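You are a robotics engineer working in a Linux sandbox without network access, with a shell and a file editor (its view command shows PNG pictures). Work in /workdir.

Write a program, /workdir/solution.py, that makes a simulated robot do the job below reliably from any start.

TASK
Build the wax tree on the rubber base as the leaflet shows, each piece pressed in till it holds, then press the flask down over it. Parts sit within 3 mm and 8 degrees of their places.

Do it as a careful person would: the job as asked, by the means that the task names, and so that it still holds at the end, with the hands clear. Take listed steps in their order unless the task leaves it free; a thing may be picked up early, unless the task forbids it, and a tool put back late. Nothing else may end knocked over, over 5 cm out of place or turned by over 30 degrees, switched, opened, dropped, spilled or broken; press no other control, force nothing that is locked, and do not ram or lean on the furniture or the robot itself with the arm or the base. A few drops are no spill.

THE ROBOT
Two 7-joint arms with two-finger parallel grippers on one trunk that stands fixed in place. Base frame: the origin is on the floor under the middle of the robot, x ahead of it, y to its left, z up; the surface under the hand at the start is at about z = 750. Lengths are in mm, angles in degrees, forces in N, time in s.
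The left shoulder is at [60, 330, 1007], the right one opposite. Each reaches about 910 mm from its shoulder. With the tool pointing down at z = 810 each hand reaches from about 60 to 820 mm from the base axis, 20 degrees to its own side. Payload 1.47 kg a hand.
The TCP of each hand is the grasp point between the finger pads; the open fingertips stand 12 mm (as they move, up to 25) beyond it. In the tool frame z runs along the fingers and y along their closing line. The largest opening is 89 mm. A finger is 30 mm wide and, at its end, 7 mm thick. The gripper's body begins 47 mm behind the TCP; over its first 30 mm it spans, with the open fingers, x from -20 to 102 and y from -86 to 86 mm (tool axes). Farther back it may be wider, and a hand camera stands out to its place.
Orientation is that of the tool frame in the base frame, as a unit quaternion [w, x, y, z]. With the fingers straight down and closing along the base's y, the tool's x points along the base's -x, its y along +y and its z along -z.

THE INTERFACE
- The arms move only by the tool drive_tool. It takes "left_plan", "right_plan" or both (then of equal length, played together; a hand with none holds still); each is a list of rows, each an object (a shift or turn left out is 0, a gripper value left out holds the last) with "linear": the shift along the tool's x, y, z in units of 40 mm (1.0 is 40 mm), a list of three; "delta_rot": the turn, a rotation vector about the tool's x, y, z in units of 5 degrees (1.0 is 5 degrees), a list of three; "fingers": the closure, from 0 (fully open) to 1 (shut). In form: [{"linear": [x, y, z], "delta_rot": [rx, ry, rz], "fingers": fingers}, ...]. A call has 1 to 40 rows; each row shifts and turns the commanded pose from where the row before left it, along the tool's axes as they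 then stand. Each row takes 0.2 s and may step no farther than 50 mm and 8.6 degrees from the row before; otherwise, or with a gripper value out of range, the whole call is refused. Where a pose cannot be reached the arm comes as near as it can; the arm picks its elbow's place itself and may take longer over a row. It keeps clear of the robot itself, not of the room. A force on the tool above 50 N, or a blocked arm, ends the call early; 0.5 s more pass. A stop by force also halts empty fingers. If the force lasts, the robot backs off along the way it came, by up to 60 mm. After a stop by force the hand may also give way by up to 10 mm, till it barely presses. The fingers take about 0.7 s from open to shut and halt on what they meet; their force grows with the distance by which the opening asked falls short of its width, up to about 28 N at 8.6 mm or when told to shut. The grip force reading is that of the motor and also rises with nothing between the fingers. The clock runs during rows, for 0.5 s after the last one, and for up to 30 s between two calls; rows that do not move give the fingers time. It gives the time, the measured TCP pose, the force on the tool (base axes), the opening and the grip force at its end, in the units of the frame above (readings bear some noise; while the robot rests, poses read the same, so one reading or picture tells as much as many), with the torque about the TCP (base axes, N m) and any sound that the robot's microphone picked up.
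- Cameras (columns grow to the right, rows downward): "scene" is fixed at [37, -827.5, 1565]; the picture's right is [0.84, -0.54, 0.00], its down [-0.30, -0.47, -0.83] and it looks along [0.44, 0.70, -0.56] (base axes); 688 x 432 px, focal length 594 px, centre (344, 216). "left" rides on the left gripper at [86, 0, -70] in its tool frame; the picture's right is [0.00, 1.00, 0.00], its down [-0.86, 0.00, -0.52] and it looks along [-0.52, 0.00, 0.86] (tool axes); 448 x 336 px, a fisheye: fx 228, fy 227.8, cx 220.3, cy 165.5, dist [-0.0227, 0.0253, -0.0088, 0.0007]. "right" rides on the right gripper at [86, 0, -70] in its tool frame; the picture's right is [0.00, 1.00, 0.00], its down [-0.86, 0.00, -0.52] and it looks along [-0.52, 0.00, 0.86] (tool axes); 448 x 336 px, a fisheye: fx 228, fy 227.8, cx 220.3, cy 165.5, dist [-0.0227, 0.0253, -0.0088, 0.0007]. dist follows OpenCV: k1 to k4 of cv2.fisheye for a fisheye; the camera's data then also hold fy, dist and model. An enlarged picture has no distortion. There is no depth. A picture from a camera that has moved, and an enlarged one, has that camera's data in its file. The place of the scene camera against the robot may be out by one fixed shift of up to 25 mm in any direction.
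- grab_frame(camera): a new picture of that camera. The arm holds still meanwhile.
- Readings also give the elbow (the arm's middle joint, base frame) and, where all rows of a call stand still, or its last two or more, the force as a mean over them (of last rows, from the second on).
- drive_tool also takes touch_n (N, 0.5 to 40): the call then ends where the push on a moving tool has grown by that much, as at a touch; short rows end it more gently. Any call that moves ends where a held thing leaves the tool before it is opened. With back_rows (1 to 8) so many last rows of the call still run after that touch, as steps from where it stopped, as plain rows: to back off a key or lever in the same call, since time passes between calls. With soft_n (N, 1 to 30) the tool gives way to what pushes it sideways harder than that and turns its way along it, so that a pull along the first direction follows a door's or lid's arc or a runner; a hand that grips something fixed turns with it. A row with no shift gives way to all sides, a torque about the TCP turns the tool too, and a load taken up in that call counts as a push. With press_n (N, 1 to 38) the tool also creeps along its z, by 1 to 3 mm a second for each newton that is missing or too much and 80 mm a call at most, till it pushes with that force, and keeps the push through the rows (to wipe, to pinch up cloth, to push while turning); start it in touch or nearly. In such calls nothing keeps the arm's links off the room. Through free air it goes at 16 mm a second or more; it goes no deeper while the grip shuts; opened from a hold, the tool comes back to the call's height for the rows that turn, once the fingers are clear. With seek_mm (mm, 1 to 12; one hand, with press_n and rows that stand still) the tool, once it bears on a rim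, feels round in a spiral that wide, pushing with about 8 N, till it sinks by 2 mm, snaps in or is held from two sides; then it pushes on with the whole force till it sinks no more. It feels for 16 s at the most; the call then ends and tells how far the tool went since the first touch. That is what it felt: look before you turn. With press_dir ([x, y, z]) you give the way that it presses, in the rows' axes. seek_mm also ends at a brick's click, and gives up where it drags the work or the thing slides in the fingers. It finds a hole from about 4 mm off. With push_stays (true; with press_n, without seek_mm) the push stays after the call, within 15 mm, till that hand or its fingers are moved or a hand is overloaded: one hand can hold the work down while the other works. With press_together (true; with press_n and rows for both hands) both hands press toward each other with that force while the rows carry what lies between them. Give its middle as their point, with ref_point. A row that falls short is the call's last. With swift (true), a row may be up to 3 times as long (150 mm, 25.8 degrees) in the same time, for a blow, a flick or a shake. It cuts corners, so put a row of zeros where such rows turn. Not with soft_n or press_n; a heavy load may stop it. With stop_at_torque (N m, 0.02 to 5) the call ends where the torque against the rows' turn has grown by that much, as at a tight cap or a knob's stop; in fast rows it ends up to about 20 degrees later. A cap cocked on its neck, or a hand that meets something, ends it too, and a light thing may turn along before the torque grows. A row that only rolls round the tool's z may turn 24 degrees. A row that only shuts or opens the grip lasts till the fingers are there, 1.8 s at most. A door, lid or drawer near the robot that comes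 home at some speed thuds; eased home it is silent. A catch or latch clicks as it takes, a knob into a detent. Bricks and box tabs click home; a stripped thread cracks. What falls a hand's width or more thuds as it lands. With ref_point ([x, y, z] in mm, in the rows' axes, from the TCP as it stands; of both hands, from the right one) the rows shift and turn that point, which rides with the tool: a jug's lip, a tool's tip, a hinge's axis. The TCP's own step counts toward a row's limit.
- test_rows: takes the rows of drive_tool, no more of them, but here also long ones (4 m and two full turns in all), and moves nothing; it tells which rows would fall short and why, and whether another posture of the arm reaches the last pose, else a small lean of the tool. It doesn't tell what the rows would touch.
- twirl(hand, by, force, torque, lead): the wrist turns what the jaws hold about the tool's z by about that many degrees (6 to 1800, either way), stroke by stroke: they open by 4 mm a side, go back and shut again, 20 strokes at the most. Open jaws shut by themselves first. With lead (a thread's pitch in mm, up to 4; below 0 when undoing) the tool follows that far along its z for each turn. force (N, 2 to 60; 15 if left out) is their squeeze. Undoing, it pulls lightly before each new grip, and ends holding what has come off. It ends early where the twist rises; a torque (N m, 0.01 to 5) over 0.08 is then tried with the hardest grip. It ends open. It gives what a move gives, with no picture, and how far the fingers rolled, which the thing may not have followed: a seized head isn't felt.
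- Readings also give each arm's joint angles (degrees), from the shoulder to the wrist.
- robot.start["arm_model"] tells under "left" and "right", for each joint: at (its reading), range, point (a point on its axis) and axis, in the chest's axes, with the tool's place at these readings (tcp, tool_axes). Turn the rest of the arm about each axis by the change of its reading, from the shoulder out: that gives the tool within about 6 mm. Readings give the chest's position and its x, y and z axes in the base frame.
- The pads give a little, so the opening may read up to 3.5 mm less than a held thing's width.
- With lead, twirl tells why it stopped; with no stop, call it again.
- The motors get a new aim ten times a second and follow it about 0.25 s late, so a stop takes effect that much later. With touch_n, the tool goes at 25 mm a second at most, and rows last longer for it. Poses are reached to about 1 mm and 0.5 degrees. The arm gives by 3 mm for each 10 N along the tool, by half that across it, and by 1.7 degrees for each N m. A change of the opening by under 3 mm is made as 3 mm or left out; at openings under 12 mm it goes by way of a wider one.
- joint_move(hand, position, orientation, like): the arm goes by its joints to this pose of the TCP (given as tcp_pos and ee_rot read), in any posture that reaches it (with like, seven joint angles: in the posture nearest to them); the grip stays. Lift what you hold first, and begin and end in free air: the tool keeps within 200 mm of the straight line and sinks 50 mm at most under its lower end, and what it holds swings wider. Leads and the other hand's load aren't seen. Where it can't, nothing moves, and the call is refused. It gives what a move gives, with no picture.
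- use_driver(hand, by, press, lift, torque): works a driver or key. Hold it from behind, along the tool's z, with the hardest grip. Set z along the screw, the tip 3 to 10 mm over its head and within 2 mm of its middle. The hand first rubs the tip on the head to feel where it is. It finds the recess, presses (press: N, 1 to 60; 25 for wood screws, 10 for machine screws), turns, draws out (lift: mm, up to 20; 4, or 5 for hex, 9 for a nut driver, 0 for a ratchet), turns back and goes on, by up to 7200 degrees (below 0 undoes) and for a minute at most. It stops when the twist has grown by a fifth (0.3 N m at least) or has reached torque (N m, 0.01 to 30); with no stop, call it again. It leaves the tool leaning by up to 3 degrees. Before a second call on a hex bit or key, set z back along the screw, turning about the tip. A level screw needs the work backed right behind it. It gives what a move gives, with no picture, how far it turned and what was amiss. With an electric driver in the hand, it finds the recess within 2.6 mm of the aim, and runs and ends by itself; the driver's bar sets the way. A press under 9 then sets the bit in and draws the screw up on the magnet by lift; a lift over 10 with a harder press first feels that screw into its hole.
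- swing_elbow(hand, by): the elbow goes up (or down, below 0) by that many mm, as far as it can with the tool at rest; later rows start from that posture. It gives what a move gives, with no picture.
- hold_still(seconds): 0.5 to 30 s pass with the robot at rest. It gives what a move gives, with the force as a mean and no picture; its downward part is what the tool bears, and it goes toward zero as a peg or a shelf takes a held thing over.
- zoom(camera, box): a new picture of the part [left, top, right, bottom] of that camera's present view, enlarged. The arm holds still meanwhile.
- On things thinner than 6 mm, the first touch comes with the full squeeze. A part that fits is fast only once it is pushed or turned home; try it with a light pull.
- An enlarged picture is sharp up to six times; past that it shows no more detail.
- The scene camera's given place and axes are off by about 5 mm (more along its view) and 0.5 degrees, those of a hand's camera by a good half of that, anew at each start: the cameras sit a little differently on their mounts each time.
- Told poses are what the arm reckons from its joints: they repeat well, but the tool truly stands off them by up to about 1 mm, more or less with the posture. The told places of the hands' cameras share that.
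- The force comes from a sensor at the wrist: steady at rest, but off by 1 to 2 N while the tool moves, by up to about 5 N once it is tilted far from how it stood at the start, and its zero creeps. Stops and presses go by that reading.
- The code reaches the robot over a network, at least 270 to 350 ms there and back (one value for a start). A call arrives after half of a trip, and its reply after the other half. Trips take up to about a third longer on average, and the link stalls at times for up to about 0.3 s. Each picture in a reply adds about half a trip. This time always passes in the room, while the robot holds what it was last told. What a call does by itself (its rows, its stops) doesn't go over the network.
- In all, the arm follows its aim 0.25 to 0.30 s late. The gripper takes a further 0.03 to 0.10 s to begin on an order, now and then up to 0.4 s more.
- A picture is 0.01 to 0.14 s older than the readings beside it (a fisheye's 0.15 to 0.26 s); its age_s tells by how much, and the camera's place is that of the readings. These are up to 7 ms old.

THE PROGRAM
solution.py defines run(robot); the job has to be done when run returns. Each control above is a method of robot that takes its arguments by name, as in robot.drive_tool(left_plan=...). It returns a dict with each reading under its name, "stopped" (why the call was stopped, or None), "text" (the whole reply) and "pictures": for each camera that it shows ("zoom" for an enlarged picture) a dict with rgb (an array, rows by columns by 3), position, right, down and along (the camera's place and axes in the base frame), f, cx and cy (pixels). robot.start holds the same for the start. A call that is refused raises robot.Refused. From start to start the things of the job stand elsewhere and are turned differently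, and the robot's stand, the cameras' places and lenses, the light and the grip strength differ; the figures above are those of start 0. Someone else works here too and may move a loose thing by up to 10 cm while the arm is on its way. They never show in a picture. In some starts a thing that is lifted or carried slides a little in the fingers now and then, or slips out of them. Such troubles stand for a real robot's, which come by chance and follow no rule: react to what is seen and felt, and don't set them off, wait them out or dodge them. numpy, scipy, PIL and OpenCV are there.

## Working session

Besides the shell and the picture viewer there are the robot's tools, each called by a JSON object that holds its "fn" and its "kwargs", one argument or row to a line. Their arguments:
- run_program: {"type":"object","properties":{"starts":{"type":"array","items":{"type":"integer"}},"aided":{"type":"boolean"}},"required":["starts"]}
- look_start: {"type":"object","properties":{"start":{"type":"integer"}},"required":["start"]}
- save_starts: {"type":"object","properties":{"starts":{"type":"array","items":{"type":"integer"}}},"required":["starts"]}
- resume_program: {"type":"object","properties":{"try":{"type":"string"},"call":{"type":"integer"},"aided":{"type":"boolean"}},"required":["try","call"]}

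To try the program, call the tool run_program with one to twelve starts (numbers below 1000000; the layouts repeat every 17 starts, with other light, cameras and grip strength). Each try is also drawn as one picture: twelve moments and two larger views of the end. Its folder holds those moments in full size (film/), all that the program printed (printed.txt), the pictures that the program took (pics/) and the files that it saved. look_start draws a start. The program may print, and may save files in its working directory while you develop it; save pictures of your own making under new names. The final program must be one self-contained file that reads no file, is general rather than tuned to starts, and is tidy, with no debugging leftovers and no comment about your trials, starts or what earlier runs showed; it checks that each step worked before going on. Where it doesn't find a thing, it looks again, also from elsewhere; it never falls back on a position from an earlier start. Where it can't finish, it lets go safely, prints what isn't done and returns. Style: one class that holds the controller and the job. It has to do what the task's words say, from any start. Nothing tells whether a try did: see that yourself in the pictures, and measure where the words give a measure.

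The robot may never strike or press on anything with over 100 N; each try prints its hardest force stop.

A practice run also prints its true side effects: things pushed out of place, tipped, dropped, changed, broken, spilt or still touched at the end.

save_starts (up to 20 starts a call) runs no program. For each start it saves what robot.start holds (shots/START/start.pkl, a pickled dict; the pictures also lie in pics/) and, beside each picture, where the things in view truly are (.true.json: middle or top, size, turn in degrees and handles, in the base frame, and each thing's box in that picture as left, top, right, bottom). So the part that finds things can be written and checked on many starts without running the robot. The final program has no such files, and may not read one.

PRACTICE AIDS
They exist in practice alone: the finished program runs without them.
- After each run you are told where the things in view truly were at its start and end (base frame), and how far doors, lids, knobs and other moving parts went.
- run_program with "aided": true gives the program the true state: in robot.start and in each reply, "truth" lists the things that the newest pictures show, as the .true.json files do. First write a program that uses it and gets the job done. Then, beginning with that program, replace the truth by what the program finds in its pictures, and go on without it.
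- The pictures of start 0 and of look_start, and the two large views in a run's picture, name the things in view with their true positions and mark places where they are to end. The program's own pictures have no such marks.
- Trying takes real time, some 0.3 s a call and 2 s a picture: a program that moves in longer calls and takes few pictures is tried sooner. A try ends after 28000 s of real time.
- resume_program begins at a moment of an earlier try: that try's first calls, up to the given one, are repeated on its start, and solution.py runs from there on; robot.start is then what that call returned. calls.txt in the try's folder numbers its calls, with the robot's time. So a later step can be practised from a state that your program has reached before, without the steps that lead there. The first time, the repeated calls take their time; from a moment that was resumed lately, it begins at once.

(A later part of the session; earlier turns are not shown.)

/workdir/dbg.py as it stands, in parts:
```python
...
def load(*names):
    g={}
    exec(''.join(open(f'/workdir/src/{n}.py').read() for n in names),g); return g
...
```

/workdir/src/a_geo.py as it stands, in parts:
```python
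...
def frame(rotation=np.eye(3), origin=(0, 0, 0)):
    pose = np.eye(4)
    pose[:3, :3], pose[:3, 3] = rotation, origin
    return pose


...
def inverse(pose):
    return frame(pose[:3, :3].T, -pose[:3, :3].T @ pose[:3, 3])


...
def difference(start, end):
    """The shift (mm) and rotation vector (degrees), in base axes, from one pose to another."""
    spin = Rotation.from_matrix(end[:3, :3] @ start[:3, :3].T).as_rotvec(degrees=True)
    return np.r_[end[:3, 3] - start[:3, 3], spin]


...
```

```bash
cd /workdir; cat src/c_vision.py src/d_arm.py
```

```text
# ---------------------------------------------------------------- pictures

# Shares of red and blue in a colour, once the table is balanced to grey.
HUES = {'grey': (0.333, 0.333), 'wood': (0.415, 0.24), 'yellow': (0.50, 0.125), 'red': (0.58, 0.20),
        'green': (0.25, 0.26), 'blue': (0.20, 0.51), 'pink': (0.44, 0.32)}
COLOURS = [None, 'black', *HUES]


def make_view(picture, pose, balance):
    """An enlarged picture with its true camera pose, as hue and brightness."""
    rgb = cv2.GaussianBlur(picture['rgb'].astype(np.float32), (0, 0), 0.8) * np.float32(balance)
    total = rgb.sum(axis=2) + 24
    return Record(pose=pose, f=picture['f'], centre=np.array([picture['cx'], picture['cy']]) - 0.5,
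                  hue=(rgb[..., ::2] + 8) / total[..., None], light=rgb.mean(axis=2),
                  size=rgb.shape[:2], screens=[], doubt=0.0, likeness={}, rgb=picture['rgb'])


def likeness(view, colour):
    """For each pixel how much it is of that colour, from 0 to 1."""
    if colour not in view.likeness:
        if colour == 'black':
            share = 0.5 + 4 * (0.5 - view.light / np.percentile(view.light, 85))
            share = np.minimum(share, 2 * likeness(view, 'grey') + 0.2)
        else:
            own, share = np.float32(HUES[colour]), 1
            for other in (np.float32(hue) for name, hue in HUES.items() if name != colour):
                way = (own - other) / np.sum((own - other) ** 2)
                share = np.minimum(share, 2 * (view.hue @ way - other @ way) - 0.5)
        view.likeness[colour] = np.clip(share, 0, 1).astype(np.float32)
    return view.likeness[colour]


def project(view, points):
    """Pixel places and depths of points."""
    local = (points - view.pose[:3, 3]) @ view.pose[:3, :3]
    depth = np.maximum(local[..., 2], 1)
    return view.f * local[..., :2] / depth[..., None] + view.centre, depth


def sight(view, pixels):
    """Directions in which pixels are seen."""
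    flat = (np.asarray(pixels, float) - view.centre) / view.f
    return np.concatenate([flat, np.ones_like(flat[..., :1])], axis=-1) @ view.pose[:3, :3].T


def at_height(view, pixels, height):
    """Where the lines of sight through pixels meet a level plane."""
    ray = sight(view, pixels)
    return view.pose[:3, 3] + ray * (height - view.pose[2, 3]) / np.minimum(ray[..., 2:], -1e-3)


def sample(image, pixels, nearest=False):
    places = np.float32(pixels).reshape(len(pixels), -1, 2)
    values = cv2.remap(image, places, None, cv2.INTER_NEAREST if nearest else cv2.INTER_LINEAR,
                       borderMode=cv2.BORDER_REPLICATE)
    return values.reshape(pixels.shape[:-1] + image.shape[2:])


def in_picture(view, pixels, margin=0):
    return np.all((pixels >= margin) & (pixels < np.array(view.size[::-1]) - 1 - margin), axis=-1)


def screened(view, points):
    """Which points are hidden by one of the view's screens: boxes such as the fingers."""
    hidden = np.zeros(len(points), bool)
    for pose, low, high in view.screens:
        eye = apply(inverse(pose), view.pose[:3, 3])
        ray = apply(inverse(pose), points) - eye + 1e-9
        ends = np.stack([(low - eye) / ray, (high - eye) / ray])
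        enter, leave = ends.min(axis=0).max(axis=1), ends.max(axis=0).min(axis=1)
        hidden |= (enter < leave) & (enter < 1) & (leave > 0)
    return hidden


def paint(view, placed):
    """Draws (shape, pose) pairs far to near: a picture of their numbers from 1, and each piece's hull."""
    hulls = []
    for number, (shape, pose) in enumerate(placed):
        pixels, depth = project(view, apply(pose, shape.points))
        pixels = np.float32(np.clip(pixels, -5000, 5000))
        for piece in shape.pieces:
            corners = piece[cv2.convexHull(pixels[piece], returnPoints=False)[:, 0]]
            hulls.append((depth[piece].mean(), number, corners, pixels[corners]))
    numbers = np.zeros(view.size, np.uint8)
    for _, number, _, pixels in sorted(hulls, key=lambda hull: -hull[0]):
        cv2.fillConvexPoly(numbers, np.int32(np.round(pixels * 16)), number + 1, shift=4)
    return numbers, hulls


def outlines(view, placed):
    """For each placed shape the points of its outline that should show, and the outward normals."""
    numbers, hulls = paint(view, placed)
    colours = np.array([0] + [COLOURS.index(shape.colour) for shape, _ in placed])
    found = []
    for number, (shape, pose) in enumerate(placed):
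        own = [hull for hull in hulls if hull[1] == number]
        first = np.concatenate([hull[2] for hull in own])
        second = np.concatenate([np.roll(hull[2], -1) for hull in own])
        start = np.concatenate([hull[3] for hull in own])
        edge = np.concatenate([np.roll(hull[3], -1, axis=0) for hull in own]) - start
        length = np.linalg.norm(edge, axis=1) + 1e-6
        run = np.cumsum(length)
        along = np.arange(1, run[-1], 3.0)
        which = np.searchsorted(run, along)
        part = 1 - ((run[which] - along) / length[which])[:, None]
        pixels = start[which] + part * edge[which]
        normal = (edge[:, ::-1] * [1, -1] / length[:, None])[which]
        keep = np.flatnonzero(in_picture(view, pixels, 5))
        if len(keep):
            probes = pixels[keep, None] + np.array([-1.5, 1.6, 3, 4.5])[:, None] * normal[keep, None]
            probes = sample(numbers, probes, nearest=True)
            keep = keep[(probes[:, 0] == number + 1) & np.all(colours[probes[:, 1:]] != colours[number + 1], axis=1)]
        ends = first[which[keep]], second[which[keep]]
        points = apply(pose, shape.points[ends[0]] * (1 - part[keep]) + shape.points[ends[1]] * part[keep])
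        shown = ~screened(view, points)
        found.append((points[shown], normal[keep][shown], ends[0][shown], ends[1][shown], part[keep][shown]))
    return found


def find_edges(view, colour, pixels, normals, reach):
    """How far along each normal the colour ends, in pixels, and whether it does so within reach."""
    steps = np.arange(-reach - 4, reach + 5)
    places = pixels[:, None] + steps[:, None] * normals[:, None]
    share = sample(likeness(view, colour), places)
    drop = (share[:, 1:-7] + share[:, 2:-6] + share[:, 3:-5] - share[:, 5:-3] - share[:, 6:-2] - share[:, 7:-1]) / 3
    best = np.argmax(drop * (1 - 0.5 * np.abs(steps[4:-4]) / reach), axis=1)
    rows = np.arange(len(best))
    window = places[rows[:, None], best[:, None] + np.arange(1, 8)]
    tone = sample(view.light, window)[..., None] if colour == 'black' else sample(view.hue, window)
    contrast = tone[:, :1] - tone[:, -1:]
    inside = np.sum((tone - tone[:, -1:]) * contrast, axis=2) / (np.sum(contrast ** 2, axis=2) + 1e-9)
    offset = steps[4:-4][best] - 3.5 + np.clip(inside, 0, 1).sum(axis=1)
    return offset, (drop[rows, best] > 0.4) & in_picture(view, window[:, 3], 3)


def body(parts, pose, doubt):
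    """A rigid group of (shape, pose in the group); doubt is the spread of its pose in mm and degrees."""
    return Record(parts=parts, pose=pose, doubt=np.broadcast_to(np.array(doubt, float), 6), match=0.0, count=0)


def fit(bodies, views, reaches=(3, 2, 1.2, 0.7, 0.5)):
    """Moves the bodies, and the views whose place is in doubt, till the outlines lie on the pictures' edges.

    Each round looks for edges within its reach (mm).  A body's match is the share of its outline that agrees.
    """
    movers = bodies + views
    believed = [mover.pose for mover in movers]
    doubt = np.concatenate([one.doubt for one in bodies] + [[view.doubt] * 3 + [0] * 3 for view in views]) + 1e-4
    owners = [index for index, one in enumerate(bodies) for _ in one.parts]
    for reach in reaches:
        placed = [(shape, one.pose @ pose) for one in bodies for shape, pose in one.parts]
        slopes, gaps, spans, counts, whose = [np.zeros((0, len(doubt)))], [[]], [[]], np.zeros(len(bodies)), [[]]
        for column, view in enumerate(views, len(bodies)):
            for index, (shape, _), (points, normals, *_) in zip(owners, placed, outlines(view, placed)):
                if not len(points) or shape.colour == 'grey':
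                    continue
                pixels, depth = project(view, points)
                scale = depth.mean() / view.f
                offset, seen = find_edges(view, shape.colour, pixels, normals, int(np.clip(reach / scale, 3, 40)))
                slant = np.sum(normals * (pixels - view.centre), axis=1) / view.f
                push = np.c_[normals, -slant] @ view.pose[:3, :3].T
                slope = np.zeros((len(points), len(doubt)))
                slope[:, 6 * index:6 * index + 3] = push
                slope[:, 6 * index + 3:6 * index + 6] = np.radians(np.cross(points - bodies[index].pose[:3, 3], push))
                slope[:, 6 * column:6 * column + 3] = -push
                slopes.append(slope[seen])
                gaps.append((offset * depth / view.f)[seen])
                spans.append(np.full(seen.sum(), max(0.25, 1.5 * scale)))
                whose.append(np.full(seen.sum(), index))
                counts[index] += len(points)
        slopes, gaps, spans, whose = map(np.concatenate, (slopes, gaps, spans, whose))
        drift = np.concatenate([difference(then, mover.pose) for then, mover in zip(believed, movers)])
        change = np.zeros(len(doubt))
        for tighten in (0.6, 0.4, 0.25, 0.2):
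            weight = (1 + ((gaps - slopes @ change) / np.maximum(spans, tighten * reach)) ** 2) ** -2 / (2 * spans) ** 2
            normal = (slopes.T * weight) @ slopes + np.diag(doubt ** -2)
            change = np.linalg.solve(normal, (slopes.T * weight) @ gaps - drift / doubt ** 2)
        for mover, step in zip(movers, change.reshape(-1, 6)):
            mover.pose = nudged(mover.pose, step)
    agrees = np.abs(gaps - slopes @ change) < 1.5 * spans
    for index, one in enumerate(bodies):
        one.count = counts[index]
        one.match = np.sum(agrees & (whose == index)) / max(counts[index], 1)


# ---------------------------------------------------------------- gripper and arm

FULL_OPENING = 88.8
FINGER_HALF_WIDTH = 16.0
FINGER_CORNER = 4.0
CAMERA = frame(np.c_[Y, unit([-0.8558, 0, -0.5174]), unit([-0.5174, 0, 0.8558])], (86.2, 0, -70))


def fingertip(opening):
    """How far the fingertips stand beyond the TCP; they swing on 55 mm links."""
    return np.sqrt(55 ** 2 - (opening / 2 - 8.93) ** 2) - 30.04


def finger_shape(opening):
    """The two fingers' ends as a hand camera sees them."""
    tip, pieces = fingertip(opening), []
    for half, corner, short, inner, outer in ((14.9, 3.9, 1.63, 0, 0.7), (17, 3.9, 2.16, 0.7, 6), (9.2, 9.2, 8.07, 6, 12.9)):
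        rim = [(half - corner + corner * np.cos(a), tip - short - corner + corner * np.sin(a))
               for a in np.linspace(0, np.pi / 2, 5)] + [(half, tip - 45)]
        slab = np.array([(side * x, opening / 2 + y, z) for side in (1, -1) for x, z in rim for y in (inner, outer)])
        pieces += [slab, slab * [1, -1, 1]]
    return solid('black', pieces, skin=np.zeros((0, 3)))


def gripper_boxes(opening):
    """Boxes (low, high) round the +y half of the hand, the finger first; the bulky ones have room to spare."""
    tip, gap = fingertip(opening), opening / 2
    return np.array([
        [(-13, gap, tip - 48), (13, gap + 6.5, tip)],
        [(-16, gap, tip - 48), (16, gap + 6.5, tip - 2)],
        [(-6, gap, tip - 48), (6, gap + 13, tip - 6.5)],
        [(-9.5, gap, tip - 48), (9.5, gap + 13, tip - 10)],
        [(-20, gap, -55), (20, gap + 24, tip - 34)],
        [(-14, 0, -85), (14, gap + 52, -18)],
        [(-28, 0, -100), (30, 56, -42)],
        [(-66, 0, -135), (0, 26, -66)],
        [(-46, 0, -160), (46, 54, -80)],
        [(62, 0, -112), (116, 26, -52)],
        [(0, 0, -160), (95, 14, -90)],
        [(-58, 0, -305), (58, 58, -145)]], float)


def clearance(tools, opening, points, most=15.0):
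    """For each tool pose the least distance from the hand to the points; below zero where they meet."""
    boxes = gripper_boxes(opening)
    middles, halves = np.float32(boxes.mean(axis=1)), np.float32(boxes[:, 1] - boxes[:, 0]) / 2
    points = np.float32(points)
    least = np.full(len(tools), most)
    for index, tool in enumerate(np.float32(tools)):
        local = (points - tool[:3, 3]) @ tool[:3, :3]
        local[:, 1] = np.abs(local[:, 1])
        near = (local[:, 2] < 25 + most) & (local[:, 1] < opening / 2 + 60 + most) & (np.abs(local[:, 0] - 25) < 91 + most)
        if near.any():
            beyond = np.abs(local[near, None] - middles) - halves
            distance = np.linalg.norm(np.maximum(beyond, 0), axis=2) + np.minimum(beyond.max(axis=2), 0)
            least[index] = min(most, distance.min())
    return least


def hand_corners(tools, opening, first=0):
    """The corners of the hand's boxes, from the given box on, for each tool pose."""
    corners = np.vstack([box_corners((low[0], -high[1], low[2]), high) for low, high in gripper_boxes(opening)[first:]])
    return corners @ tools[:, :3, :3].transpose(0, 2, 1) + tools[:, None, :3, 3]


def finger_bottom(tool, opening):
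    """The height of the lowest point of the fingers, whose corners are rounded."""
    up = tool[2, :3]
    return (tool[2, 3] - (FINGER_HALF_WIDTH - FINGER_CORNER) * abs(up[0]) - (opening / 2 + 6) * abs(up[1])
            + (fingertip(opening) - FINGER_CORNER) * up[2] - FINGER_CORNER * np.hypot(up[0], up[2]))


def grip_pose(spot, closing, pointing, opening, depth, across=0.0):
    """The tool pose that has the spot between the pads: so deep behind the tips, so far off their middle."""
    pointing = unit(pointing - closing * (pointing @ closing))
    side = np.cross(closing, pointing)
    return frame(np.c_[side, closing, pointing], spot - across * side - (fingertip(opening) - depth) * pointing)


def read_arm(start, side):
    model = start['arm_model'][side]
    chest = frame(np.array(start['chest axes']).T, start['chest position'])
    axes = np.array(model['axis']) @ chest[:3, :3].T
    limits = np.array(model['range'])
    limits[1], limits[3] = (-100, 100), (28, 172)
    return Record(zero=np.array(model['at']), limits=limits, points=apply(chest, model['point']),
                  axes=axes / np.linalg.norm(axes, axis=1)[:, None],
                  tool=chest @ frame(Rotation.from_matrix(np.array(model['tool_axes']).T).as_matrix(), model['tcp']))


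def arm_chain(arm, joints):
    """For rows of joint angles: a point on each joint's axis, the axes, and the tool's pose."""
    count = len(joints)
    rotation, origin = np.tile(np.eye(3), (count, 1, 1)), np.zeros((count, 3))
    points, axes = np.zeros((2, count, 7, 3))
    for k, angle in enumerate(np.radians(joints - arm.zero).T):
        points[:, k], axes[:, k] = rotation @ arm.points[k] + origin, rotation @ arm.axes[k]
        cross = np.cross(np.eye(3), arm.axes[k])
        rotation = rotation @ (np.eye(3) + np.sin(angle)[:, None, None] * cross
                               + (1 - np.cos(angle))[:, None, None] * (cross @ cross))
        origin = points[:, k] - rotation @ arm.points[k]
    tools = np.tile(np.eye(4), (count, 1, 1))
    tools[:, :3, :3], tools[:, :3, 3] = rotation @ arm.tool[:3, :3], rotation @ arm.tool[:3, 3] + origin
    return points, axes, tools


def solve_arm(arm, tools, seeds, rounds=30):
    """Joint angles near the seeds for each tool pose, and whether they reach it.  The last joint may overrun."""
    joints = np.array(seeds, float)
    freedom = np.array([1, 1, 0.3, 1, 1, 1])
    for _ in range(rounds):
        points, axes, now = arm_chain(arm, joints)
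        miss = np.c_[tools[:, :3, 3] - now[:, :3, 3], 250 * (tools[:, :3, 2] - now[:, :3, 2])]
        slope = np.concatenate([np.cross(axes, now[:, None, :3, 3] - points),
                                250 * np.cross(axes, now[:, None, :3, 2])], axis=2)[:, :6] * freedom[:, None]
        step = np.linalg.solve(slope @ slope.transpose(0, 2, 1) + 100 * np.eye(6), slope @ miss[..., None])[..., 0]
        step = np.degrees(step) * freedom
        joints[:, :6] += step * np.minimum(1, 20 / (np.abs(step).max(axis=1, keepdims=True) + 1e-9))
        joints[:, :6] = np.clip(joints[:, :6], *arm.limits[:6].T)
    _, axes, now = arm_chain(arm, joints)
    have, want = now[:, :3, 0], tools[:, :3, 0]
    joints[:, 6] += np.degrees(np.arctan2(np.sum(np.cross(have, want) * axes[:, 6], axis=1), np.sum(have * want, axis=1)))
    return joints, np.linalg.norm(miss, axis=1) < 2


def ease(arm, joints, wall):
    """How comfortable postures are: about the degrees left to the nearest limit, less for a low or far-out elbow."""
    points = arm_chain(arm, joints)[0]
    margin = np.minimum(joints - arm.limits[:, 0], arm.limits[:, 1] - joints).min(axis=1)
    elbow, wrist = points[:, 3], points[:, 5]
    room = np.min([elbow[:, 2] - 1050, wrist[:, 2] - TABLE - 95, wall - 75 - np.maximum(elbow[:, 1], wrist[:, 1]),
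                   np.linalg.norm((wrist - points[:, 0])[:, :2], axis=1) - 150], axis=0)
    return np.minimum(np.minimum(margin, room / 2), 25) - 0.02 * (np.abs(joints[:, 2]) + np.abs(joints[:, 4]))


def postures(arm, tools, wall):
    """The most comfortable elbow-up posture for each tool pose, and its ease (far below zero if out of reach)."""
    toward = tools[:, :3, 3] - 200 * tools[:, :3, 2] - arm.points[0]
    bearing = np.sign(arm.axes[0, 2]) * np.degrees(np.arctan2(toward[:, 1], toward[:, 0]))
    starts = np.array([(-0.6 * swivel, 10, swivel, 110, roll, 40, 0) for swivel in (-45, 0, 45) for roll in (-70, 0, 70)])
    seeds = starts + bearing[:, None, None] * np.eye(7)[0]
    joints, reached = solve_arm(arm, np.repeat(tools, len(starts), axis=0), seeds.reshape(-1, 7))
    joints[:, 6] = wrapped(joints[:, 6])
    comfort = np.where(reached, ease(arm, joints, wall), -1000).reshape(len(tools), -1)
    return joints.reshape(len(tools), -1, 7)[np.arange(len(tools)), comfort.argmax(axis=1)], comfort.max(axis=1)
```

```bash
cd /workdir; cat xlib.py dbg.py; ls; ls runs shots shots/3 shots/3/pics; cat shots/3/pics/000_scene.true.json | head -c 3000
```

```text
import numpy as np, cv2, pickle, time
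from scipy.spatial.transform import Rotation as Rot
np.set_printoptions(precision=2, suppress=True, linewidth=160)
def unit(v):
    v=np.asarray(v,float); return v/np.linalg.norm(v)
def rz(a): return Rot.from_euler('z',a,degrees=True).as_matrix()
def ry(a): return Rot.from_euler('y',a,degrees=True).as_matrix()
def rx(a): return Rot.from_euler('x',a,degrees=True).as_matrix()
DOWN=np.diag([-1.,1,-1])
CAMP=np.array([86.,0,-70]); CAMA=unit([-0.5174,0,0.8558])
class X:
    def __init__(s,robot):
        s.r=robot; s.last=robot.start; s.st=dict(robot.start); s.log=[]; s.truth={}
        s.note(robot.start)
    def note(s,r):
        for k,v in r.items():
            if k.startswith(('left_','right_')): s.st[k]=v
        s.last=r
        return r
    def pose(s,h):
        q=s.st[h+'_ee_rot']
        return np.array(s.st[h+'_tcp_pos'],float),Rot.from_quat([q[1],q[2],q[3],q[0]]).as_matrix()
    def rows(s,p0,R0,p,R,step=40,rstep=8,fingers=None):
        rv=Rot.from_matrix(R0.T@R).as_rotvec()
        n=max(1,int(np.ceil(np.linalg.norm(p-p0)/step)),int(np.ceil(np.degrees(np.linalg.norm(rv))/rstep)))
        out=[]
        for i in range(n):
            Ri=R0@Rot.from_rotvec(rv*i/n).as_matrix()
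            row={'linear':(Ri.T@(p-p0)/n/40).tolist(),'delta_rot':(np.degrees(rv)/n/5).tolist()}
            if fingers is not None: row['fingers']=fingers
            out.append(row)
        return out
    def go(s,h,p,R=None,step=40,rstep=8,fingers=None,say=True,**kw):
        p0,R0=s.pose(h); p=np.asarray(p,float)
        if R is None: R=R0
        rows=s.rows(p0,R0,p,R,step,rstep,fingers)
        for i in range(0,len(rows),40):
            r=s.note(s.r.drive_tool(**{h+'_plan':rows[i:i+40]},**kw))
        p1,R1=s.pose(h)
        if say: print('go',h,p,'err',p1-p,'%.2f'%np.degrees(Rot.from_matrix(R.T@R1).magnitude()),'F',r[h+'_contact_force'],'open',r[h+'_opening'],r['stopped'],r[h+'_joint angles'],'t',r['time_s'])
        return r
    def grip(s,h,f):
        r=s.note(s.r.drive_tool(**{h+'_plan':[{'fingers':f}]}))
        print('grip',h,f,r[h+'_opening'],r[h+'_grasp_force'],r[h+'_contact_force'],r['stopped']); return r
    def campose(s,target,dist,az,el):
        # camera at azimuth az (direction it looks), looking down by el
        a=rz(az)@np.array([np.cos(np.radians(el)),0,-np.sin(np.radians(el))])
        R=rz(az)@ry(el-58.84)@DOWN
        return np.asarray(target)-a*dist-R@CAMP,R
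    def px(s,h,P):
        p,R=s.pose(h); q=R.T@(np.asarray(P)-p)-CAMP
        x,y,z=q[1],q@np.array([-.8558,0,-.5174]),q@CAMA
        r=np.hypot(x,y)+1e-9; th=np.arctan2(r,z)
        k=s.r.start['pictures'][h] if 'pictures' in s.r.start and h in s.r.start['pictures'] else dict(f=228,cx=220.3,cy=165.5)
        return k['cx']+k['f']*th*x/r,k['cy']+k['f']*th*y/r,np.linalg.norm(q)
    def zoom(s,h,P,size,name=''):
        u,v,d=s.px(h,P); w=max(228*size/d/2,20)
        box=[int(max(0,u-w)),int(max(0,v-w)),int(min(448,u+w)),int(min(336,v+w))]
        r=s.r.zoom(camera=h,box=box); p=r['pictures']['zoom']
        s.log.append(dict(name=name,hand=h,pic=p,pose=s.pose(h),truth=r.get('truth'),box=box))
        print('zoom',name,box,p['f'],p['cx'],p['cy'],p['rgb'].shape,p['along'])
        return p
    def save(s):
        pickle.dump(s.log,open('log.pkl','wb'))
import pickle, numpy as np, cv2
np.set_printoptions(precision=2,suppress=True,linewidth=170)
def load(*names):
    g={}
    exec(''.join(open(f'/workdir/src/{n}.py').read() for n in names),g); return g
def overlay(G,view,placed,k=1):
    im=cv2.resize(view.rgb[:,:,::-1].copy(),None,fx=k,fy=k,interpolation=cv2.INTER_CUBIC)
    for o in G['outlines'](view,placed):
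        if len(o[0]):
            for u,v in G['project'](view,o[0])[0]: cv2.circle(im,(int((u+.5)*k),int((v+.5)*k)),0 if k<2 else 1,(255,255,0),-1)
    return im
def grid(ims,cols,out,w=None):
    if w: ims=[cv2.resize(i,(w,w*i.shape[0]//i.shape[1]),interpolation=cv2.INTER_AREA) for i in ims]
    ims=list(ims)
    while len(ims)%cols: ims.append(ims[0]*0)
    cv2.imwrite(out,np.vstack([np.hstack(ims[i:i+cols]) for i in range(0,len(ims),cols)]))
dbg.py
e1.py
fingerfit.py
m3.pkl
mk.sh
mont.py
pics
runs
shapefit.py
shapefit2.py
shapelib.py
shots
solution.py
src
start0
v
xlib.py
runs:
002_start1
003_start3
004_start3
005_start3
006_start3
007_start3

shots:
0
1
10
11
12
13
14
15
16
2
3
4
5
6
7
8
9

shots/3:
pics
start.pkl

shots/3/pics:
000_left.json
000_left.png
000_left.true.json
000_right.json
000_right.png
000_right.true.json
000_scene.json
000_scene.png
000_scene.true.json
{"time_s": 0.0, "things": [{"name": "rubber sprue base", "centre": [655.0, 166.0, 762.0], "size": [104.0, 104.0, 24.0], "yaw": -7.0, "tilt": 0, "foot_top_z": [750.0, 774.0], "box": [402, 188, 457, 236]}, {"name": "wax stem", "centre": [627.0, 263.0, 756.0], "size": [13.0, 13.0, 40.0], "yaw": -87.0, "tilt": 90, "foot_top_z": [750.0, 763.0], "box": [398, 171, 407, 187]}, {"name": "red wax tier", "centre": [456.0, 454.0, 778.0], "size": [61.0, 58.0, 56.0], "yaw": -132.0, "tilt": 0, "foot_top_z": [750.0, 806.0], "box": [313, 116, 319, 134]}, {"name": "wax band", "centre": [435.0, 74.0, 772.0], "size": [20.0, 6.0, 34.0], "yaw": -90.0, "tilt": 0, "foot_top_z": [755.0, 789.0], "box": [323, 258, 328, 270]}, {"name": "wax band", "centre": [475.0, 26.0, 772.0], "size": [20.0, 6.0, 34.0], "yaw": -90.0, "tilt": 0, "foot_top_z": [755.0, 789.0], "box": [350, 277, 355, 289]}, {"name": "wax band", "centre": [515.0,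 74.0, 772.0], "size": [20.0, 6.0, 34.0], "yaw": -90.0, "tilt": 0, "foot_top_z": [755.0, 789.0], "box": [366, 251, 372, 263]}, {"name": "wax band", "centre": [555.0, 26.0, 772.0], "size": [20.0, 6.0, 34.0], "yaw": -90.0, "tilt": 0, "foot_top_z": [755.0, 789.0], "box": [394, 270, 400, 282]}, {"name": "wax band", "centre": [595.0, 74.0, 772.0], "size": [20.0, 6.0, 34.0], "yaw": -90.0, "tilt": 0, "foot_top_z": [755.0, 789.0], "box": [409, 244, 415, 256]}, {"name": "yellow wax tier", "centre": [475.0, 275.0, 773.0], "size": [61.0, 58.0, 46.0], "yaw": -91.0, "tilt": 0, "foot_top_z": [750.0, 796.0], "box": [316, 170, 343, 198]}, {"name": "wax signet", "centre": [380.0, -58.0, 753.0], "size": [20.0, 10.0, 37.0], "yaw": 74.0, "tilt": 85, "foot_top_z": [747.0, 760.0], "box": [295, 337, 317, 349]}, {"name": "wax signet", "centre": [699.0, -199.0, 753.0], "size": [20.0, 10.0, 37.0], "yaw": 83.0, "tilt": 85, "foot_top_z": [747.0, 760.0], "box": [507, 384, 531, 397]}, {"name": "wax signet", "centre": [384.0, 187.0, 753.0], "size": [20.0, 10.0, 37.0], "yaw": -139.0, "tilt": 85, "foot_top_z": [745.0, 761.0]}, {"name": "wax signet", "centre": [515.0, -27.0, 753.0], "size": [20.0, 10.0, 37.0], "yaw": 111.0, "tilt": 85, "foot_top_z": [747.0, 760.0], "box": [372, 305, 390, 319]}, {"name": "wax signet", "centre": [672.0, 0.0, 753.0], "size": [20.0, 10.0, 37.0], "yaw": -35.0, "tilt": 85, "foot_top_z": [747.0, 760.0], "box": [456, 277, 468, 294]}, {"name": "wax dome", "centre": [694.0, 316.0, 754.0], "size": [20.0, 13.0, 35.0], "yaw": 32.0, "tilt": 82, "foot_top_z": [745.0, 763.0], "box": [420, 153, 434, 163]}, {"name": "perforated flask", "centre": [633.0, -89.0, 794.0], "size": [89.0, 89.0, 150.0], "yaw": 146.0, "tilt": 90, "foot_top_z": [750.0, 839.0], "box": [408, 285, 518, 363]}]}
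```

View /workdir/start0/pics/000_scene.png

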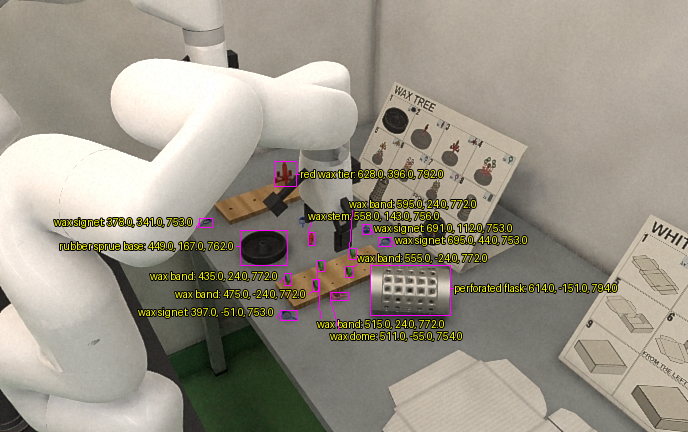

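```bash
cd /workdir; ls v; ls runs/007_start3 runs/007_start3/pics | head -60; cat > lay.py <<'E'
import json,glob,numpy as np
for s in range(17):
    th={}
    T=[]
    for c in ('scene','left','right'):
        for t in json.load(open(f'shots/{s}/pics/000_{c}.true.json'))['things']:
            if not any(t['name']==u['name'] and t['centre']==u['centre'] for u in T): T.append(t)
    print('S',s,' '.join('%s(%d,%d,%d|%d,%d)'%(t['name'].replace('wax ','').replace('rubber sprue ','').replace('perforated ','').replace(' tier',''),*t['centre'],t['yaw'],t['tilt']) for t in T))
E
python3 lay.py
```

```text
a.png
b.png
sc0.png
sc12.png
sc6.png
runs/007_start3:
calls.txt
film
film.png
log.pkl
out.txt
pics
printed.txt
solution.py

runs/007_start3/pics:
000_left.json
000_left.png
000_right.json
000_right.png
000_scene.json
000_scene.png
004_zoom.json
004_zoom.png
008_zoom.json
008_zoom.png
012_zoom.json
012_zoom.png
015_zoom.json
015_zoom.png
021_zoom.json
021_zoom.png
028_zoom.json
028_zoom.png
034_zoom.json
034_zoom.png
040_zoom.json
040_zoom.png
046_zoom.json
046_zoom.png
052_zoom.json
052_zoom.png
058_zoom.json
058_zoom.png
064_zoom.json
064_zoom.png
070_zoom.json
070_zoom.png
076_zoom.json
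076_zoom.png
082_zoom.json
082_zoom.png
088_zoom.json
088_zoom.png
094_zoom.json
094_zoom.png
100_zoom.json
100_zoom.png
106_zoom.json
106_zoom.png
112_zoom.json
112_zoom.png
118_zoom.json
118_zoom.png
122_zoom.json
S 0 base(449,167,762|-129,0) stem(558,143,756|-123,90) red(628,396,792|-129,0) band(435,24,772|-90,0) band(475,-24,772|-90,0) band(515,24,772|-90,0) band(555,-24,772|-90,0) band(595,24,772|-90,0) yellow(668,202,773|-43,0) signet(691,112,753|-30,85) signet(378,341,753|105,85) signet(695,44,753|95,85) signet(397,-51,753|-148,85) signet(577,215,753|152,85) dome(511,-55,754|-112,82) flask(614,-151,794|53,90)
S 1 base(613,169,762|-175,0) stem(457,144,756|16,90) red(544,441,785|-12,15) band(485,24,772|-90,0) band(525,-24,772|-90,0) band(565,24,772|-90,0) band(605,-24,772|-90,0) band(645,24,772|-90,0) yellow(691,422,773|-85,0) signet(542,-68,753|125,85) signet(420,0,753|148,85) signet(622,81,753|-172,85) signet(501,-143,753|-3,85) signet(595,-178,753|14,85) dome(510,147,754|-5,82) flask(674,-183,794|-179,90)
S 2 base(749,256,762|171,0) stem(608,224,756|-63,90) red(565,505,778|-116,0) band(535,124,772|-90,0) band(575,76,772|-90,0) band(615,124,772|-90,0) band(655,76,772|-90,0) band(695,124,772|-90,0) yellow(621,400,787|151,0) signet(613,-10,753|-133,85) signet(538,268,753|53,85) signet(486,72,753|125,85) signet(493,-12,753|-159,85) signet(563,200,753|164,85) dome(552,-29,754|12,82) flask(819,-90,794|-133,90)
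S 3 base(655,166,762|-7,0) stem(627,263,756|-87,90) red(456,454,778|-132,0) band(435,74,772|-90,0) band(475,26,772|-90,0) band(515,74,772|-90,0) band(555,26,772|-90,0) band(595,74,772|-90,0) yellow(475,275,773|-91,0) signet(380,-58,753|74,85) signet(699,-199,753|83,85) signet(384,187,753|-139,85) signet(515,-27,753|111,85) signet(672,0,753|-35,85) dome(694,316,754|32,82) flask(633,-89,794|146,90)
S 4 base(628,33,762|-95,0) stem(429,141,756|-71,90) red(416,213,778|101,0) band(488,-70,772|-95,0) band(523,-122,772|-95,0) band(568,-78,772|-95,0) band(603,-129,772|-95,0) band(647,-85,772|-95,0) yellow(659,360,778|12,14) signet(432,62,753|-54,85) signet(517,113,753|95,85) signet(537,11,753|-30,85) signet(461,-268,753|-35,85) signet(736,98,753|84,85) dome(473,-196,754|137,82) flask(650,-259,794|-138,90)
S 5 base(688,179,762|-13,0) stem(570,157,756|-30,90) red(750,386,784|158,16) band(485,24,772|-90,0) band(525,-24,772|-90,0) band(565,24,772|-90,0) band(605,-24,772|-90,0) band(645,24,772|-90,0) yellow(477,169,773|70,0) signet(691,-189,753|60,85) signet(445,-105,753|2,85) signet(563,228,753|152,85) signet(715,67,753|-72,85) signet(563,100,753|72,85) dome(480,82,754|12,82) flask(560,-142,794|-167,90)
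S 6 base(587,128,762|-172,0) stem(546,-152,756|-39,90) red(613,344,792|167,0) band(535,-26,772|-90,0) band(575,-74,772|-90,0) band(615,-26,772|-90,0) band(655,-74,772|-90,0) band(695,-26,772|-90,0) yellow(485,265,773|-92,0) signet(558,-297,753|48,85) signet(483,157,753|177,85) signet(756,111,753|62,85) signet(705,46,753|33,85) signet(583,35,753|118,85) dome(702,125,754|-1,82) flask(714,-164,794|-98,90)
S 7 base(598,198,762|-80,0) stem(384,485,756|-33,90) red(632,434,792|84,0) band(400,66,772|-93,0) band(438,16,772|-93,0) band(480,62,772|-93,0) band(518,12,772|-93,0) band(560,58,772|-93,0) yellow(413,203,773|-119,0) signet(633,-41,753|70,85) signet(510,-72,753|6,85) signet(552,-68,753|-131,85) signet(332,14,753|174,85) signet(518,301,753|-110,85) dome(588,-132,754|99,82) flask(393,-102,794|-69,90)
S 8 base(671,95,762|27,0) stem(434,183,756|104,90) red(515,348,785|-79,18) band(485,-26,772|-90,0) band(525,-74,772|-90,0) band(565,-26,772|-90,0) band(605,-74,772|-90,0) band(645,-26,772|-90,0) yellow(620,289,787|9,0) signet(782,-214,753|-142,85) signet(465,60,753|-43,85) signet(769,-105,753|-101,85) signet(567,161,753|167,85) signet(647,-303,753|13,85) dome(479,121,754|154,82) flask(534,-254,794|-97,90)
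S 9 base(594,126,762|-174,0) stem(562,439,756|41,90) red(484,392,778|-76,0) band(435,24,772|-90,0) band(475,-24,772|-90,0) band(515,24,772|-90,0) band(555,-24,772|-90,0) band(595,24,772|-90,0) yellow(369,254,773|136,0) signet(431,112,753|8,85) signet(498,209,753|-9,85) signet(708,164,753|55,85) signet(411,177,753|18,85) signet(712,-22,753|155,85) dome(500,-224,754|80,82) flask(489,-117,794|-112,90)
S 10 base(717,85,762|-90,0) stem(679,208,756|143,90) red(537,385,784|-81,15) band(584,-31,772|-83,0) band(630,-74,772|-83,0) band(664,-22,772|-83,0) band(709,-65,772|-83,0) band(743,-12,772|-83,0) yellow(746,351,782|-121,23) signet(767,198,753|47,85) signet(742,-129,753|97,85) signet(805,-293,753|98,85) signet(596,188,753|-139,85) signet(510,-161,753|73,85) dome(831,75,754|177,82) flask(637,-248,794|-125,90)
S 11 base(564,230,762|-82,0) stem(313,459,756|10,90) red(324,192,778|-166,0) band(385,74,772|-90,0) band(425,26,772|-90,0) band(465,74,772|-90,0) band(505,26,772|-90,0) band(545,74,772|-90,0) yellow(406,146,773|-7,0) signet(308,58,753|-153,85) signet(529,-36,753|12,85) signet(367,-97,753|2,85) signet(451,231,753|-169,85) signet(446,-101,753|161,85) dome(603,118,754|156,82) flask(626,-149,794|-81,90)
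S 12 base(623,89,762|-28,0) stem(492,370,756|-167,90) red(582,210,786|-160,20) band(435,-26,772|-90,0) band(475,-74,772|-90,0) band(515,-26,772|-90,0) band(555,-74,772|-90,0) band(595,-26,772|-90,0) yellow(383,338,773|-109,0) signet(465,106,753|44,85) signet(381,172,753|12,85) signet(492,51,753|96,85) signet(471,-147,753|-94,85) signet(390,60,753|-93,85) dome(395,120,754|176,82) flask(659,-226,794|-128,90)
S 13 base(655,221,762|94,0) stem(684,131,756|131,90) red(624,387,792|-10,0) band(535,74,772|-90,0) band(575,26,772|-90,0) band(615,74,772|-90,0) band(655,26,772|-90,0) band(695,74,772|-90,0) yellow(739,353,780|55,16) signet(556,175,753|124,85) signet(702,-142,753|1,85) signet(702,-47,753|170,85) signet(748,201,753|84,85) signet(469,117,753|120,85) dome(501,233,754|6,82) flask(545,-95,794|33,90)
S 14 base(648,147,762|-90,0) stem(734,234,756|75,90) red(631,419,785|-75,20) band(480,53,772|-91,0) band(519,4,772|-91,0) band(560,51,772|-91,0) band(599,3,772|-91,0) band(640,50,772|-91,0) yellow(479,178,773|131,0) signet(407,14,753|65,85) signet(399,137,753|81,84) signet(708,-105,753|169,85) signet(646,-76,753|57,85) dome(683,286,754|-65,82) flask(503,-168,794|141,90) tier board(524,323,760|-71,0)
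S 15 base(377,83,762|-158,0) stem(662,105,756|82,90) red(504,150,778|-93,0) band(353,-25,772|-90,0) band(393,-73,772|-90,0) band(433,-25,772|-90,0) band(473,-73,772|-90,0) band(513,-25,772|-90,0) yellow(310,267,773|-31,0) signet(376,-188,753|30,85) signet(514,64,753|-56,85) signet(461,-178,753|86,85) signet(640,-19,753|-141,85) signet(603,178,753|108,85) dome(642,245,754|89,82) flask(605,-233,794|24,90)
S 16 base(602,124,762|-171,0) stem(417,192,756|114,90) red(555,377,784|114,15) band(485,-26,772|-90,0) band(525,-74,772|-90,0) band(565,-26,772|-90,0) band(605,-74,772|-90,0) band(645,-26,772|-90,0) yellow(594,230,781|-168,20) signet(450,-141,753|166,85) signet(423,101,753|4,85) signet(420,0,753|-20,85) signet(494,81,753|-21,85) signet(478,204,753|92,85) dome(573,-137,754|-165,82) flask(694,-229,794|30,90)
```

```bash
cd /workdir; cat runs/007_start3/pics/004_zoom.json; echo; cat runs/007_start3/pics/000_left.json; echo; head -12 runs/007_start3/calls.txt | cut -c1-300; python3 - <<'E'
import pickle
s=pickle.load(open('shots/3/start.pkl','rb'))
print(s.keys()); print(s['arm_model']['left']['range'])
L=pickle.load(open('runs/007_start3/log.pkl','rb'))
for l in L[:4]:
    p=l['pic']; print(l['name'],l['box'],l['pose'],{k:v for k,v in p.items() if k!='rgb'})
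E
```

```text
{"position": [478.8, 200.8, 969.3], "right": [-0.3429, 0.9394, -0.0019], "down": [0.8054, 0.295, 0.5141], "along": [0.4834, 0.1748, -0.8577], "f": 247.7, "cx": 225.5, "cy": 114.1, "age_s": 0.241}
{"position": [279.8, 140.5, 1167.0], "right": [0.0031, 1.0, 0.0024], "down": [0.8556, -0.0039, 0.5176], "along": [0.5176, 0.0004, -0.8557], "f": 228.0, "cx": 220.3, "cy": 165.5, "fy": 227.8, "dist": [-0.0227, 0.0253, -0.0088, 0.0007], "model": "fisheye", "age_s": 0.219}
1 2.5 s drive_tool
2 3.5 s drive_tool
3 4.8 s hold_still
4 5.2 s zoom
5 6.8 s drive_tool
6 8.1 s hold_still
7 8.4 s zoom
8 10.0 s drive_tool
9 11.4 s hold_still
10 11.7 s zoom
11 13.3 s drive_tool
12 14.7 s hold_still
dict_keys(['stopped', 'text', 'time_s', 'left_tcp_pos', 'left_ee_rot', 'left_contact_force', 'left_moment', 'left_opening', 'left_grasp_force', 'left_joint angles', 'left_elbow', 'right_tcp_pos', 'right_ee_rot', 'right_contact_force', 'right_moment', 'right_opening', 'right_grasp_force', 'right_joint angles', 'right_elbow', 'chest position', 'chest axes', 'pictures', 'arm_model'])
[[-175.0, 175.0], [-116.0, 118.0], [-175.0, 175.0], [-3.0, 181.0], [-175.0, 175.0], [-95.0, 178.0], [-175.0, 175.0]]
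fingers [71, 180, 368, 300] (array([559.2, 230.5, 899.2]), array([[-0.93879433, -0.34445949, -0.00358693],
       [-0.34445149,  0.93880033, -0.00266772],
       [ 0.00428634, -0.00126892, -0.99999001]])) {'position': array([478.8, 200.8, 969.3]), 'right': array([-0.3429,  0.9394, -0.0019]), 'down': array([0.8054, 0.295 , 0.5141]), 'along': array([ 0.4834,  0.1748, -0.8577]), 'f': 247.7, 'cx': 225.5, 'cy': 114.1, 'age_s': 0.241}
fingers [106, 180, 333, 300] (array([559.2, 230.5, 899.2]), array([[-0.93879433, -0.34445949, -0.00358693],
       [-0.34445149,  0.93880033, -0.00266772],
       [ 0.00428634, -0.00126892, -0.99999001]])) {'position': array([478.8, 200.8, 969.3]), 'right': array([-0.3429,  0.9394, -0.0019]), 'down': array([0.8054, 0.295 , 0.5141]), 'along': array([ 0.4834,  0.1748, -0.8577]), 'f': 353.3, 'cx': 225.7, 'cy': 79.4, 'age_s': 0.23}
fingers [137, 180, 302, 300] (array([559.2, 230.5, 899.2]), array([[-0.93879433, -0.34445949, -0.00358693],
       [-0.34445149,  0.93880033, -0.00266772],
       [ 0.00428634, -0.00126892, -0.99999001]])) {'position': array([478.8, 200.8, 969.3]), 'right': array([-0.3429,  0.9394, -0.0018]), 'down': array([0.8054, 0.295 , 0.5141]), 'along': array([ 0.4834,  0.1748, -0.8577]), 'f': 512.4, 'cx': 226.3, 'cy': 24.5, 'age_s': 0.235}
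fingers [159, 180, 280, 300] (array([559.2, 230.5, 899.2]), array([[-0.93879433, -0.34445949, -0.00358693],
       [-0.34445149,  0.93880033, -0.00266772],
       [ 0.00428634, -0.00126892, -0.99999001]])) {'position': array([478.8, 200.8, 969.3]), 'right': array([-0.3429,  0.9394, -0.0018]), 'down': array([0.8054, 0.295 , 0.5141]), 'along': array([ 0.4834,  0.1748, -0.8577]), 'f': 709.6, 'cx': 226.8, 'cy': -45.5, 'age_s': 0.244}
```

```bash
cd /workdir; python3 - <<'E'
import pickle,numpy as np
from dbg import *
G=load('a_geo','b_shapes','c_vision','d_arm'); globals().update(G)
for n in range(0,17,2):
    s=pickle.load(open(f'shots/{n}/start.pkl','rb'))
    for h in ('left','right'):
        q=s[h+'_ee_rot']; T=frame(Rotation.from_quat(np.roll(q,-1)).as_matrix(),s[h+'_tcp_pos'])
        p=s['pictures'][h]; C=frame(np.c_[p['right'],p['down'],p['along']],p['position'])
        print(n,h,difference(CAMERA,inverse(T)@C),p['f'],p['cx'],p['cy'],T[:3,3],s[h+'_joint angles'], s['chest position'])
L=pickle.load(open('runs/007_start3/log.pkl','rb'))
for l in L[4:]:
    p=l['pic']; T=frame(l['pose'][1],l['pose'][0]); C=frame(np.c_[p['right'],p['down'],p['along']],p['position'])
    print(l['name'],l['box'],difference(CAMERA,inverse(T)@C),p['f'],p['cx'],p['cy'],p['rgb'].shape)
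E
```

```text
0 left [-0.2  -0.36 -0.2   0.    0.   -0.02] 228.0 220.3 165.5 [ 401.1  231.1 1073.8] [36.2, -25.1, -15.7, 122.6, -6.7, 81.8, -157.1] [0.1, -0.2, 1006.9]
0 right [ 0.1  -0.4   0.2  -0.01  0.   -0.02] 228.0 220.3 165.5 [ 444.8 -127.9  993.7] [41.7, -7.8, -13.3, 120.8, -2.0, 66.8, -150.7] [0.1, -0.2, 1006.9]
2 left [-0.1  -0.21  0.3  -0.07  0.09 -0.08] 228.0 220.3 165.5 [ 441.2  236.1 1030.9] [72.9, -27.5, -48.7, 122.7, -20.8, 77.2, -147.6] [0.0, -0.1, 1006.9]
2 right [-0.3   0.03  0.1   0.    0.13 -0.01] 228.0 220.3 165.5 [ 443.2 -134.8 1029.8] [54.6, -10.5, -25.4, 116.7, -4.7, 72.9, -148.9] [0.0, -0.1, 1006.9]
4 left [ 0.1   0.2   0.   -0.   -0.02  0.03] 228.0 220.3 165.5 [ 375.5  111.2 1071.7] [44.6, -18.7, -8.2, 118.4, -2.7, 80.1, -142.8] [0.0, -0.1, 1006.9]
4 right [-0.1   0.5   0.1  -0.01 -0.07  0.01] 228.0 220.3 165.5 [ 376.7 -268.7 1084.1] [73.1, -45.3, -40.0, 123.9, -27.3, 93.4, -139.3] [0.0, -0.1, 1006.9]
6 left [-0.34  0.06 -0.07 -0.04  0.01 -0.  ] 228.0 220.3 165.5 [ 363.7  144.9 1098. ] [61.2, -26.1, -22.7, 118.3, -9.7, 85.9, -138.6] [0.2, 0.2, 1007.0]
6 right [-0.1  -0.74 -0.1  -0.07 -0.01 -0.08] 228.0 220.3 165.5 [ 427.5 -176.7 1070.4] [83.5, -26.3, -48.5, 115.3, -19.6, 83.3, -139.5] [0.2, 0.2, 1007.0]
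8 left [ 0.64 -0.1   0.07 -0.02 -0.06 -0.01] 228.0 220.3 165.5 [ 441.3  138.6 1006.1] [40.1, -9.7, -12.6, 120.7, -2.3, 68.9, -151.4] [0.1, -0.1, 1007.0]
8 right [0.7  0.5  0.2  0.04 0.05 0.07] 228.0 220.3 165.5 [ 394.8 -240.5 1072.1] [76.0, -39.7, -42.9, 122.8, -25.8, 88.7, -138.8] [0.1, -0.1, 1007.0]
10 left [ 0.24 -0.37  0.07 -0.07 -0.01 -0.05] 228.0 220.3 165.5 [ 428.2  174.8 1072.7] [39.2, -15.9, -14.0, 115.4, -3.8, 80.1, -153.7] [0.0, -0.1, 1006.9]
10 right [ 0.9  -0.46  0.5  -0.11 -0.    0.01] 228.0 220.3 165.5 [ 416.6 -201.1 1086.6] [80.5, -30.8, -45.4, 115.6, -21.5, 87.3, -139.6] [0.0, -0.1, 1006.9]
12 left [ 0.3   0.2   0.   -0.08 -0.05  0.07] 228.0 220.3 165.5 [ 462.4  210.1 1010.1] [77.9, -20.2, -54.1, 121.0, -17.1, 71.9, -149.0] [-0.1, -0.1, 1006.9]
12 right [ 1.7  -0.78  0.9  -0.05 -0.09  0.03] 228.0 220.3 165.5 [ 418.4 -198.7 1043.1] [81.1, -31.6, -48.1, 122.5, -23.3, 80.7, -138.3] [-0.1, -0.1, 1006.9]
14 left [ 0.2  -0.1   0.1  -0.03 -0.04  0.01] 228.0 220.3 165.5 [ 363.3  146.7 1104.3] [60.7, -26.0, -22.3, 117.1, -9.6, 87.2, -139.1] [0.1, 0.1, 1006.8]
14 right [ 0.7   0.1   0.    0.02 -0.03  0.04] 228.0 220.3 165.5 [ 368.7 -132.8 1114.1] [57.5, -22.4, -19.3, 113.4, -7.3, 87.9, -140.1] [0.1, 0.1, 1006.8]
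16 left [ 0.4   0.06 -0.    0.01  0.1  -0.06] 228.0 220.3 165.5 [ 369.2  130.7 1079.4] [61.2, -23.6, -22.6, 119.6, -8.9, 82.5, -138.5] [0.0, 0.0, 1006.9]
16 right [ 0.64  0.5   0.27  0.08 -0.01  0.02] 228.0 220.3 165.5 [ 424.2 -184.8 1023.7] [81.5, -27.8, -49.5, 123.7, -21.4, 76.3, -139.2] [0.0, 0.0, 1006.9]
yellow [178, 123, 261, 206] [-0.14 -0.63 -0.3  -0.03  0.01  0.01] 1201.0 227.9 229.3 (448, 448, 3)
yellow [171, 118, 267, 214] [ 0.04 -0.45  0.05  0.01 -0.01 -0.04] 1028.1 229.9 221.5 (448, 448, 3)
yellow [164, 110, 272, 218] [ 0.15 -0.2   0.02  0.07  0.08 -0.02] 906.0 233.6 230.2 (448, 448, 3)
red [178, 124, 261, 207] [ 0.37 -0.47  0.19  0.02 -0.06  0.05] 1201.0 228.3 223.8 (448, 448, 3)
red [178, 122, 257, 201] [ 0.43 -0.43 -0.1   0.    0.1  -0.01] 1260.8 240.0 246.8 (448, 448, 3)
red [167, 112, 274, 219] [ 0.36 -0.22  0.1  -0.01 -0.01  0.02] 915.5 223.0 223.8 (448, 448, 3)
base [165, 110, 275, 219] [ 0.16 -0.47  0.09  0.    0.04  0.06] 889.6 225.0 228.1 (448, 448, 3)
base [158, 100, 282, 224] [-0.19 -0.47  0.08 -0.    0.01 -0.04] 777.7 225.1 237.1 (448, 448, 3)
band [195, 139, 246, 191] [-0.09 -0.48  0.15 -0.01  0.01 -0.  ] 1671.2 222.4 227.6 (448, 448, 3)
band [189, 135, 249, 195] [ 0.12 -0.67  0.34 -0.04  0.02 -0.03] 1671.2 233.8 227.6 (448, 448, 3)
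band [189, 135, 250, 196] [ 0.04 -0.54  0.28 -0.07 -0.02 -0.01] 1650.2 229.9 223.8 (448, 448, 3)
signet [186, 130, 254, 198] [ 0.15 -0.63  0.3  -0.05 -0.06 -0.  ] 1476.5 225.9 233.9 (448, 448, 3)
signet [191, 138, 245, 192] [ 0.41 -0.2   0.   -0.05  0.03  0.03] 1671.2 241.0 227.6 (448, 448, 3)
signet [193, 138, 246, 192] [ 0.7   0.02 -0.14  0.   -0.01 -0.08] 1671.2 229.5 227.6 (448, 448, 3)
dome [197, 161, 245, 209] [-0.04 -0.55  0.1   0.03 -0.02  0.01] 1671.2 218.6 78.0 (448, 448, 3)
dome [193, 137, 247, 191] [ 0.35 -0.64 -0.05  0.1  -0.01  0.07] 1671.2 226.2 235.2 (448, 448, 3)
flask [131, 96, 302, 267] [ 0.04 -0.73  0.11  0.07  0.13 -0.04] 524.7 235.0 177.9 (448, 448, 3)
flask [145, 90, 298, 244] [ 0.61 -0.93 -0.27 -0.02  0.08  0.02] 608.4 220.0 219.1 (448, 448, 3)
flask [134, 83, 306, 255] [ 0.7  -0.62 -0.33 -0.04  0.04  0.01] 530.7 224.7 213.7 (448, 448, 3)
```

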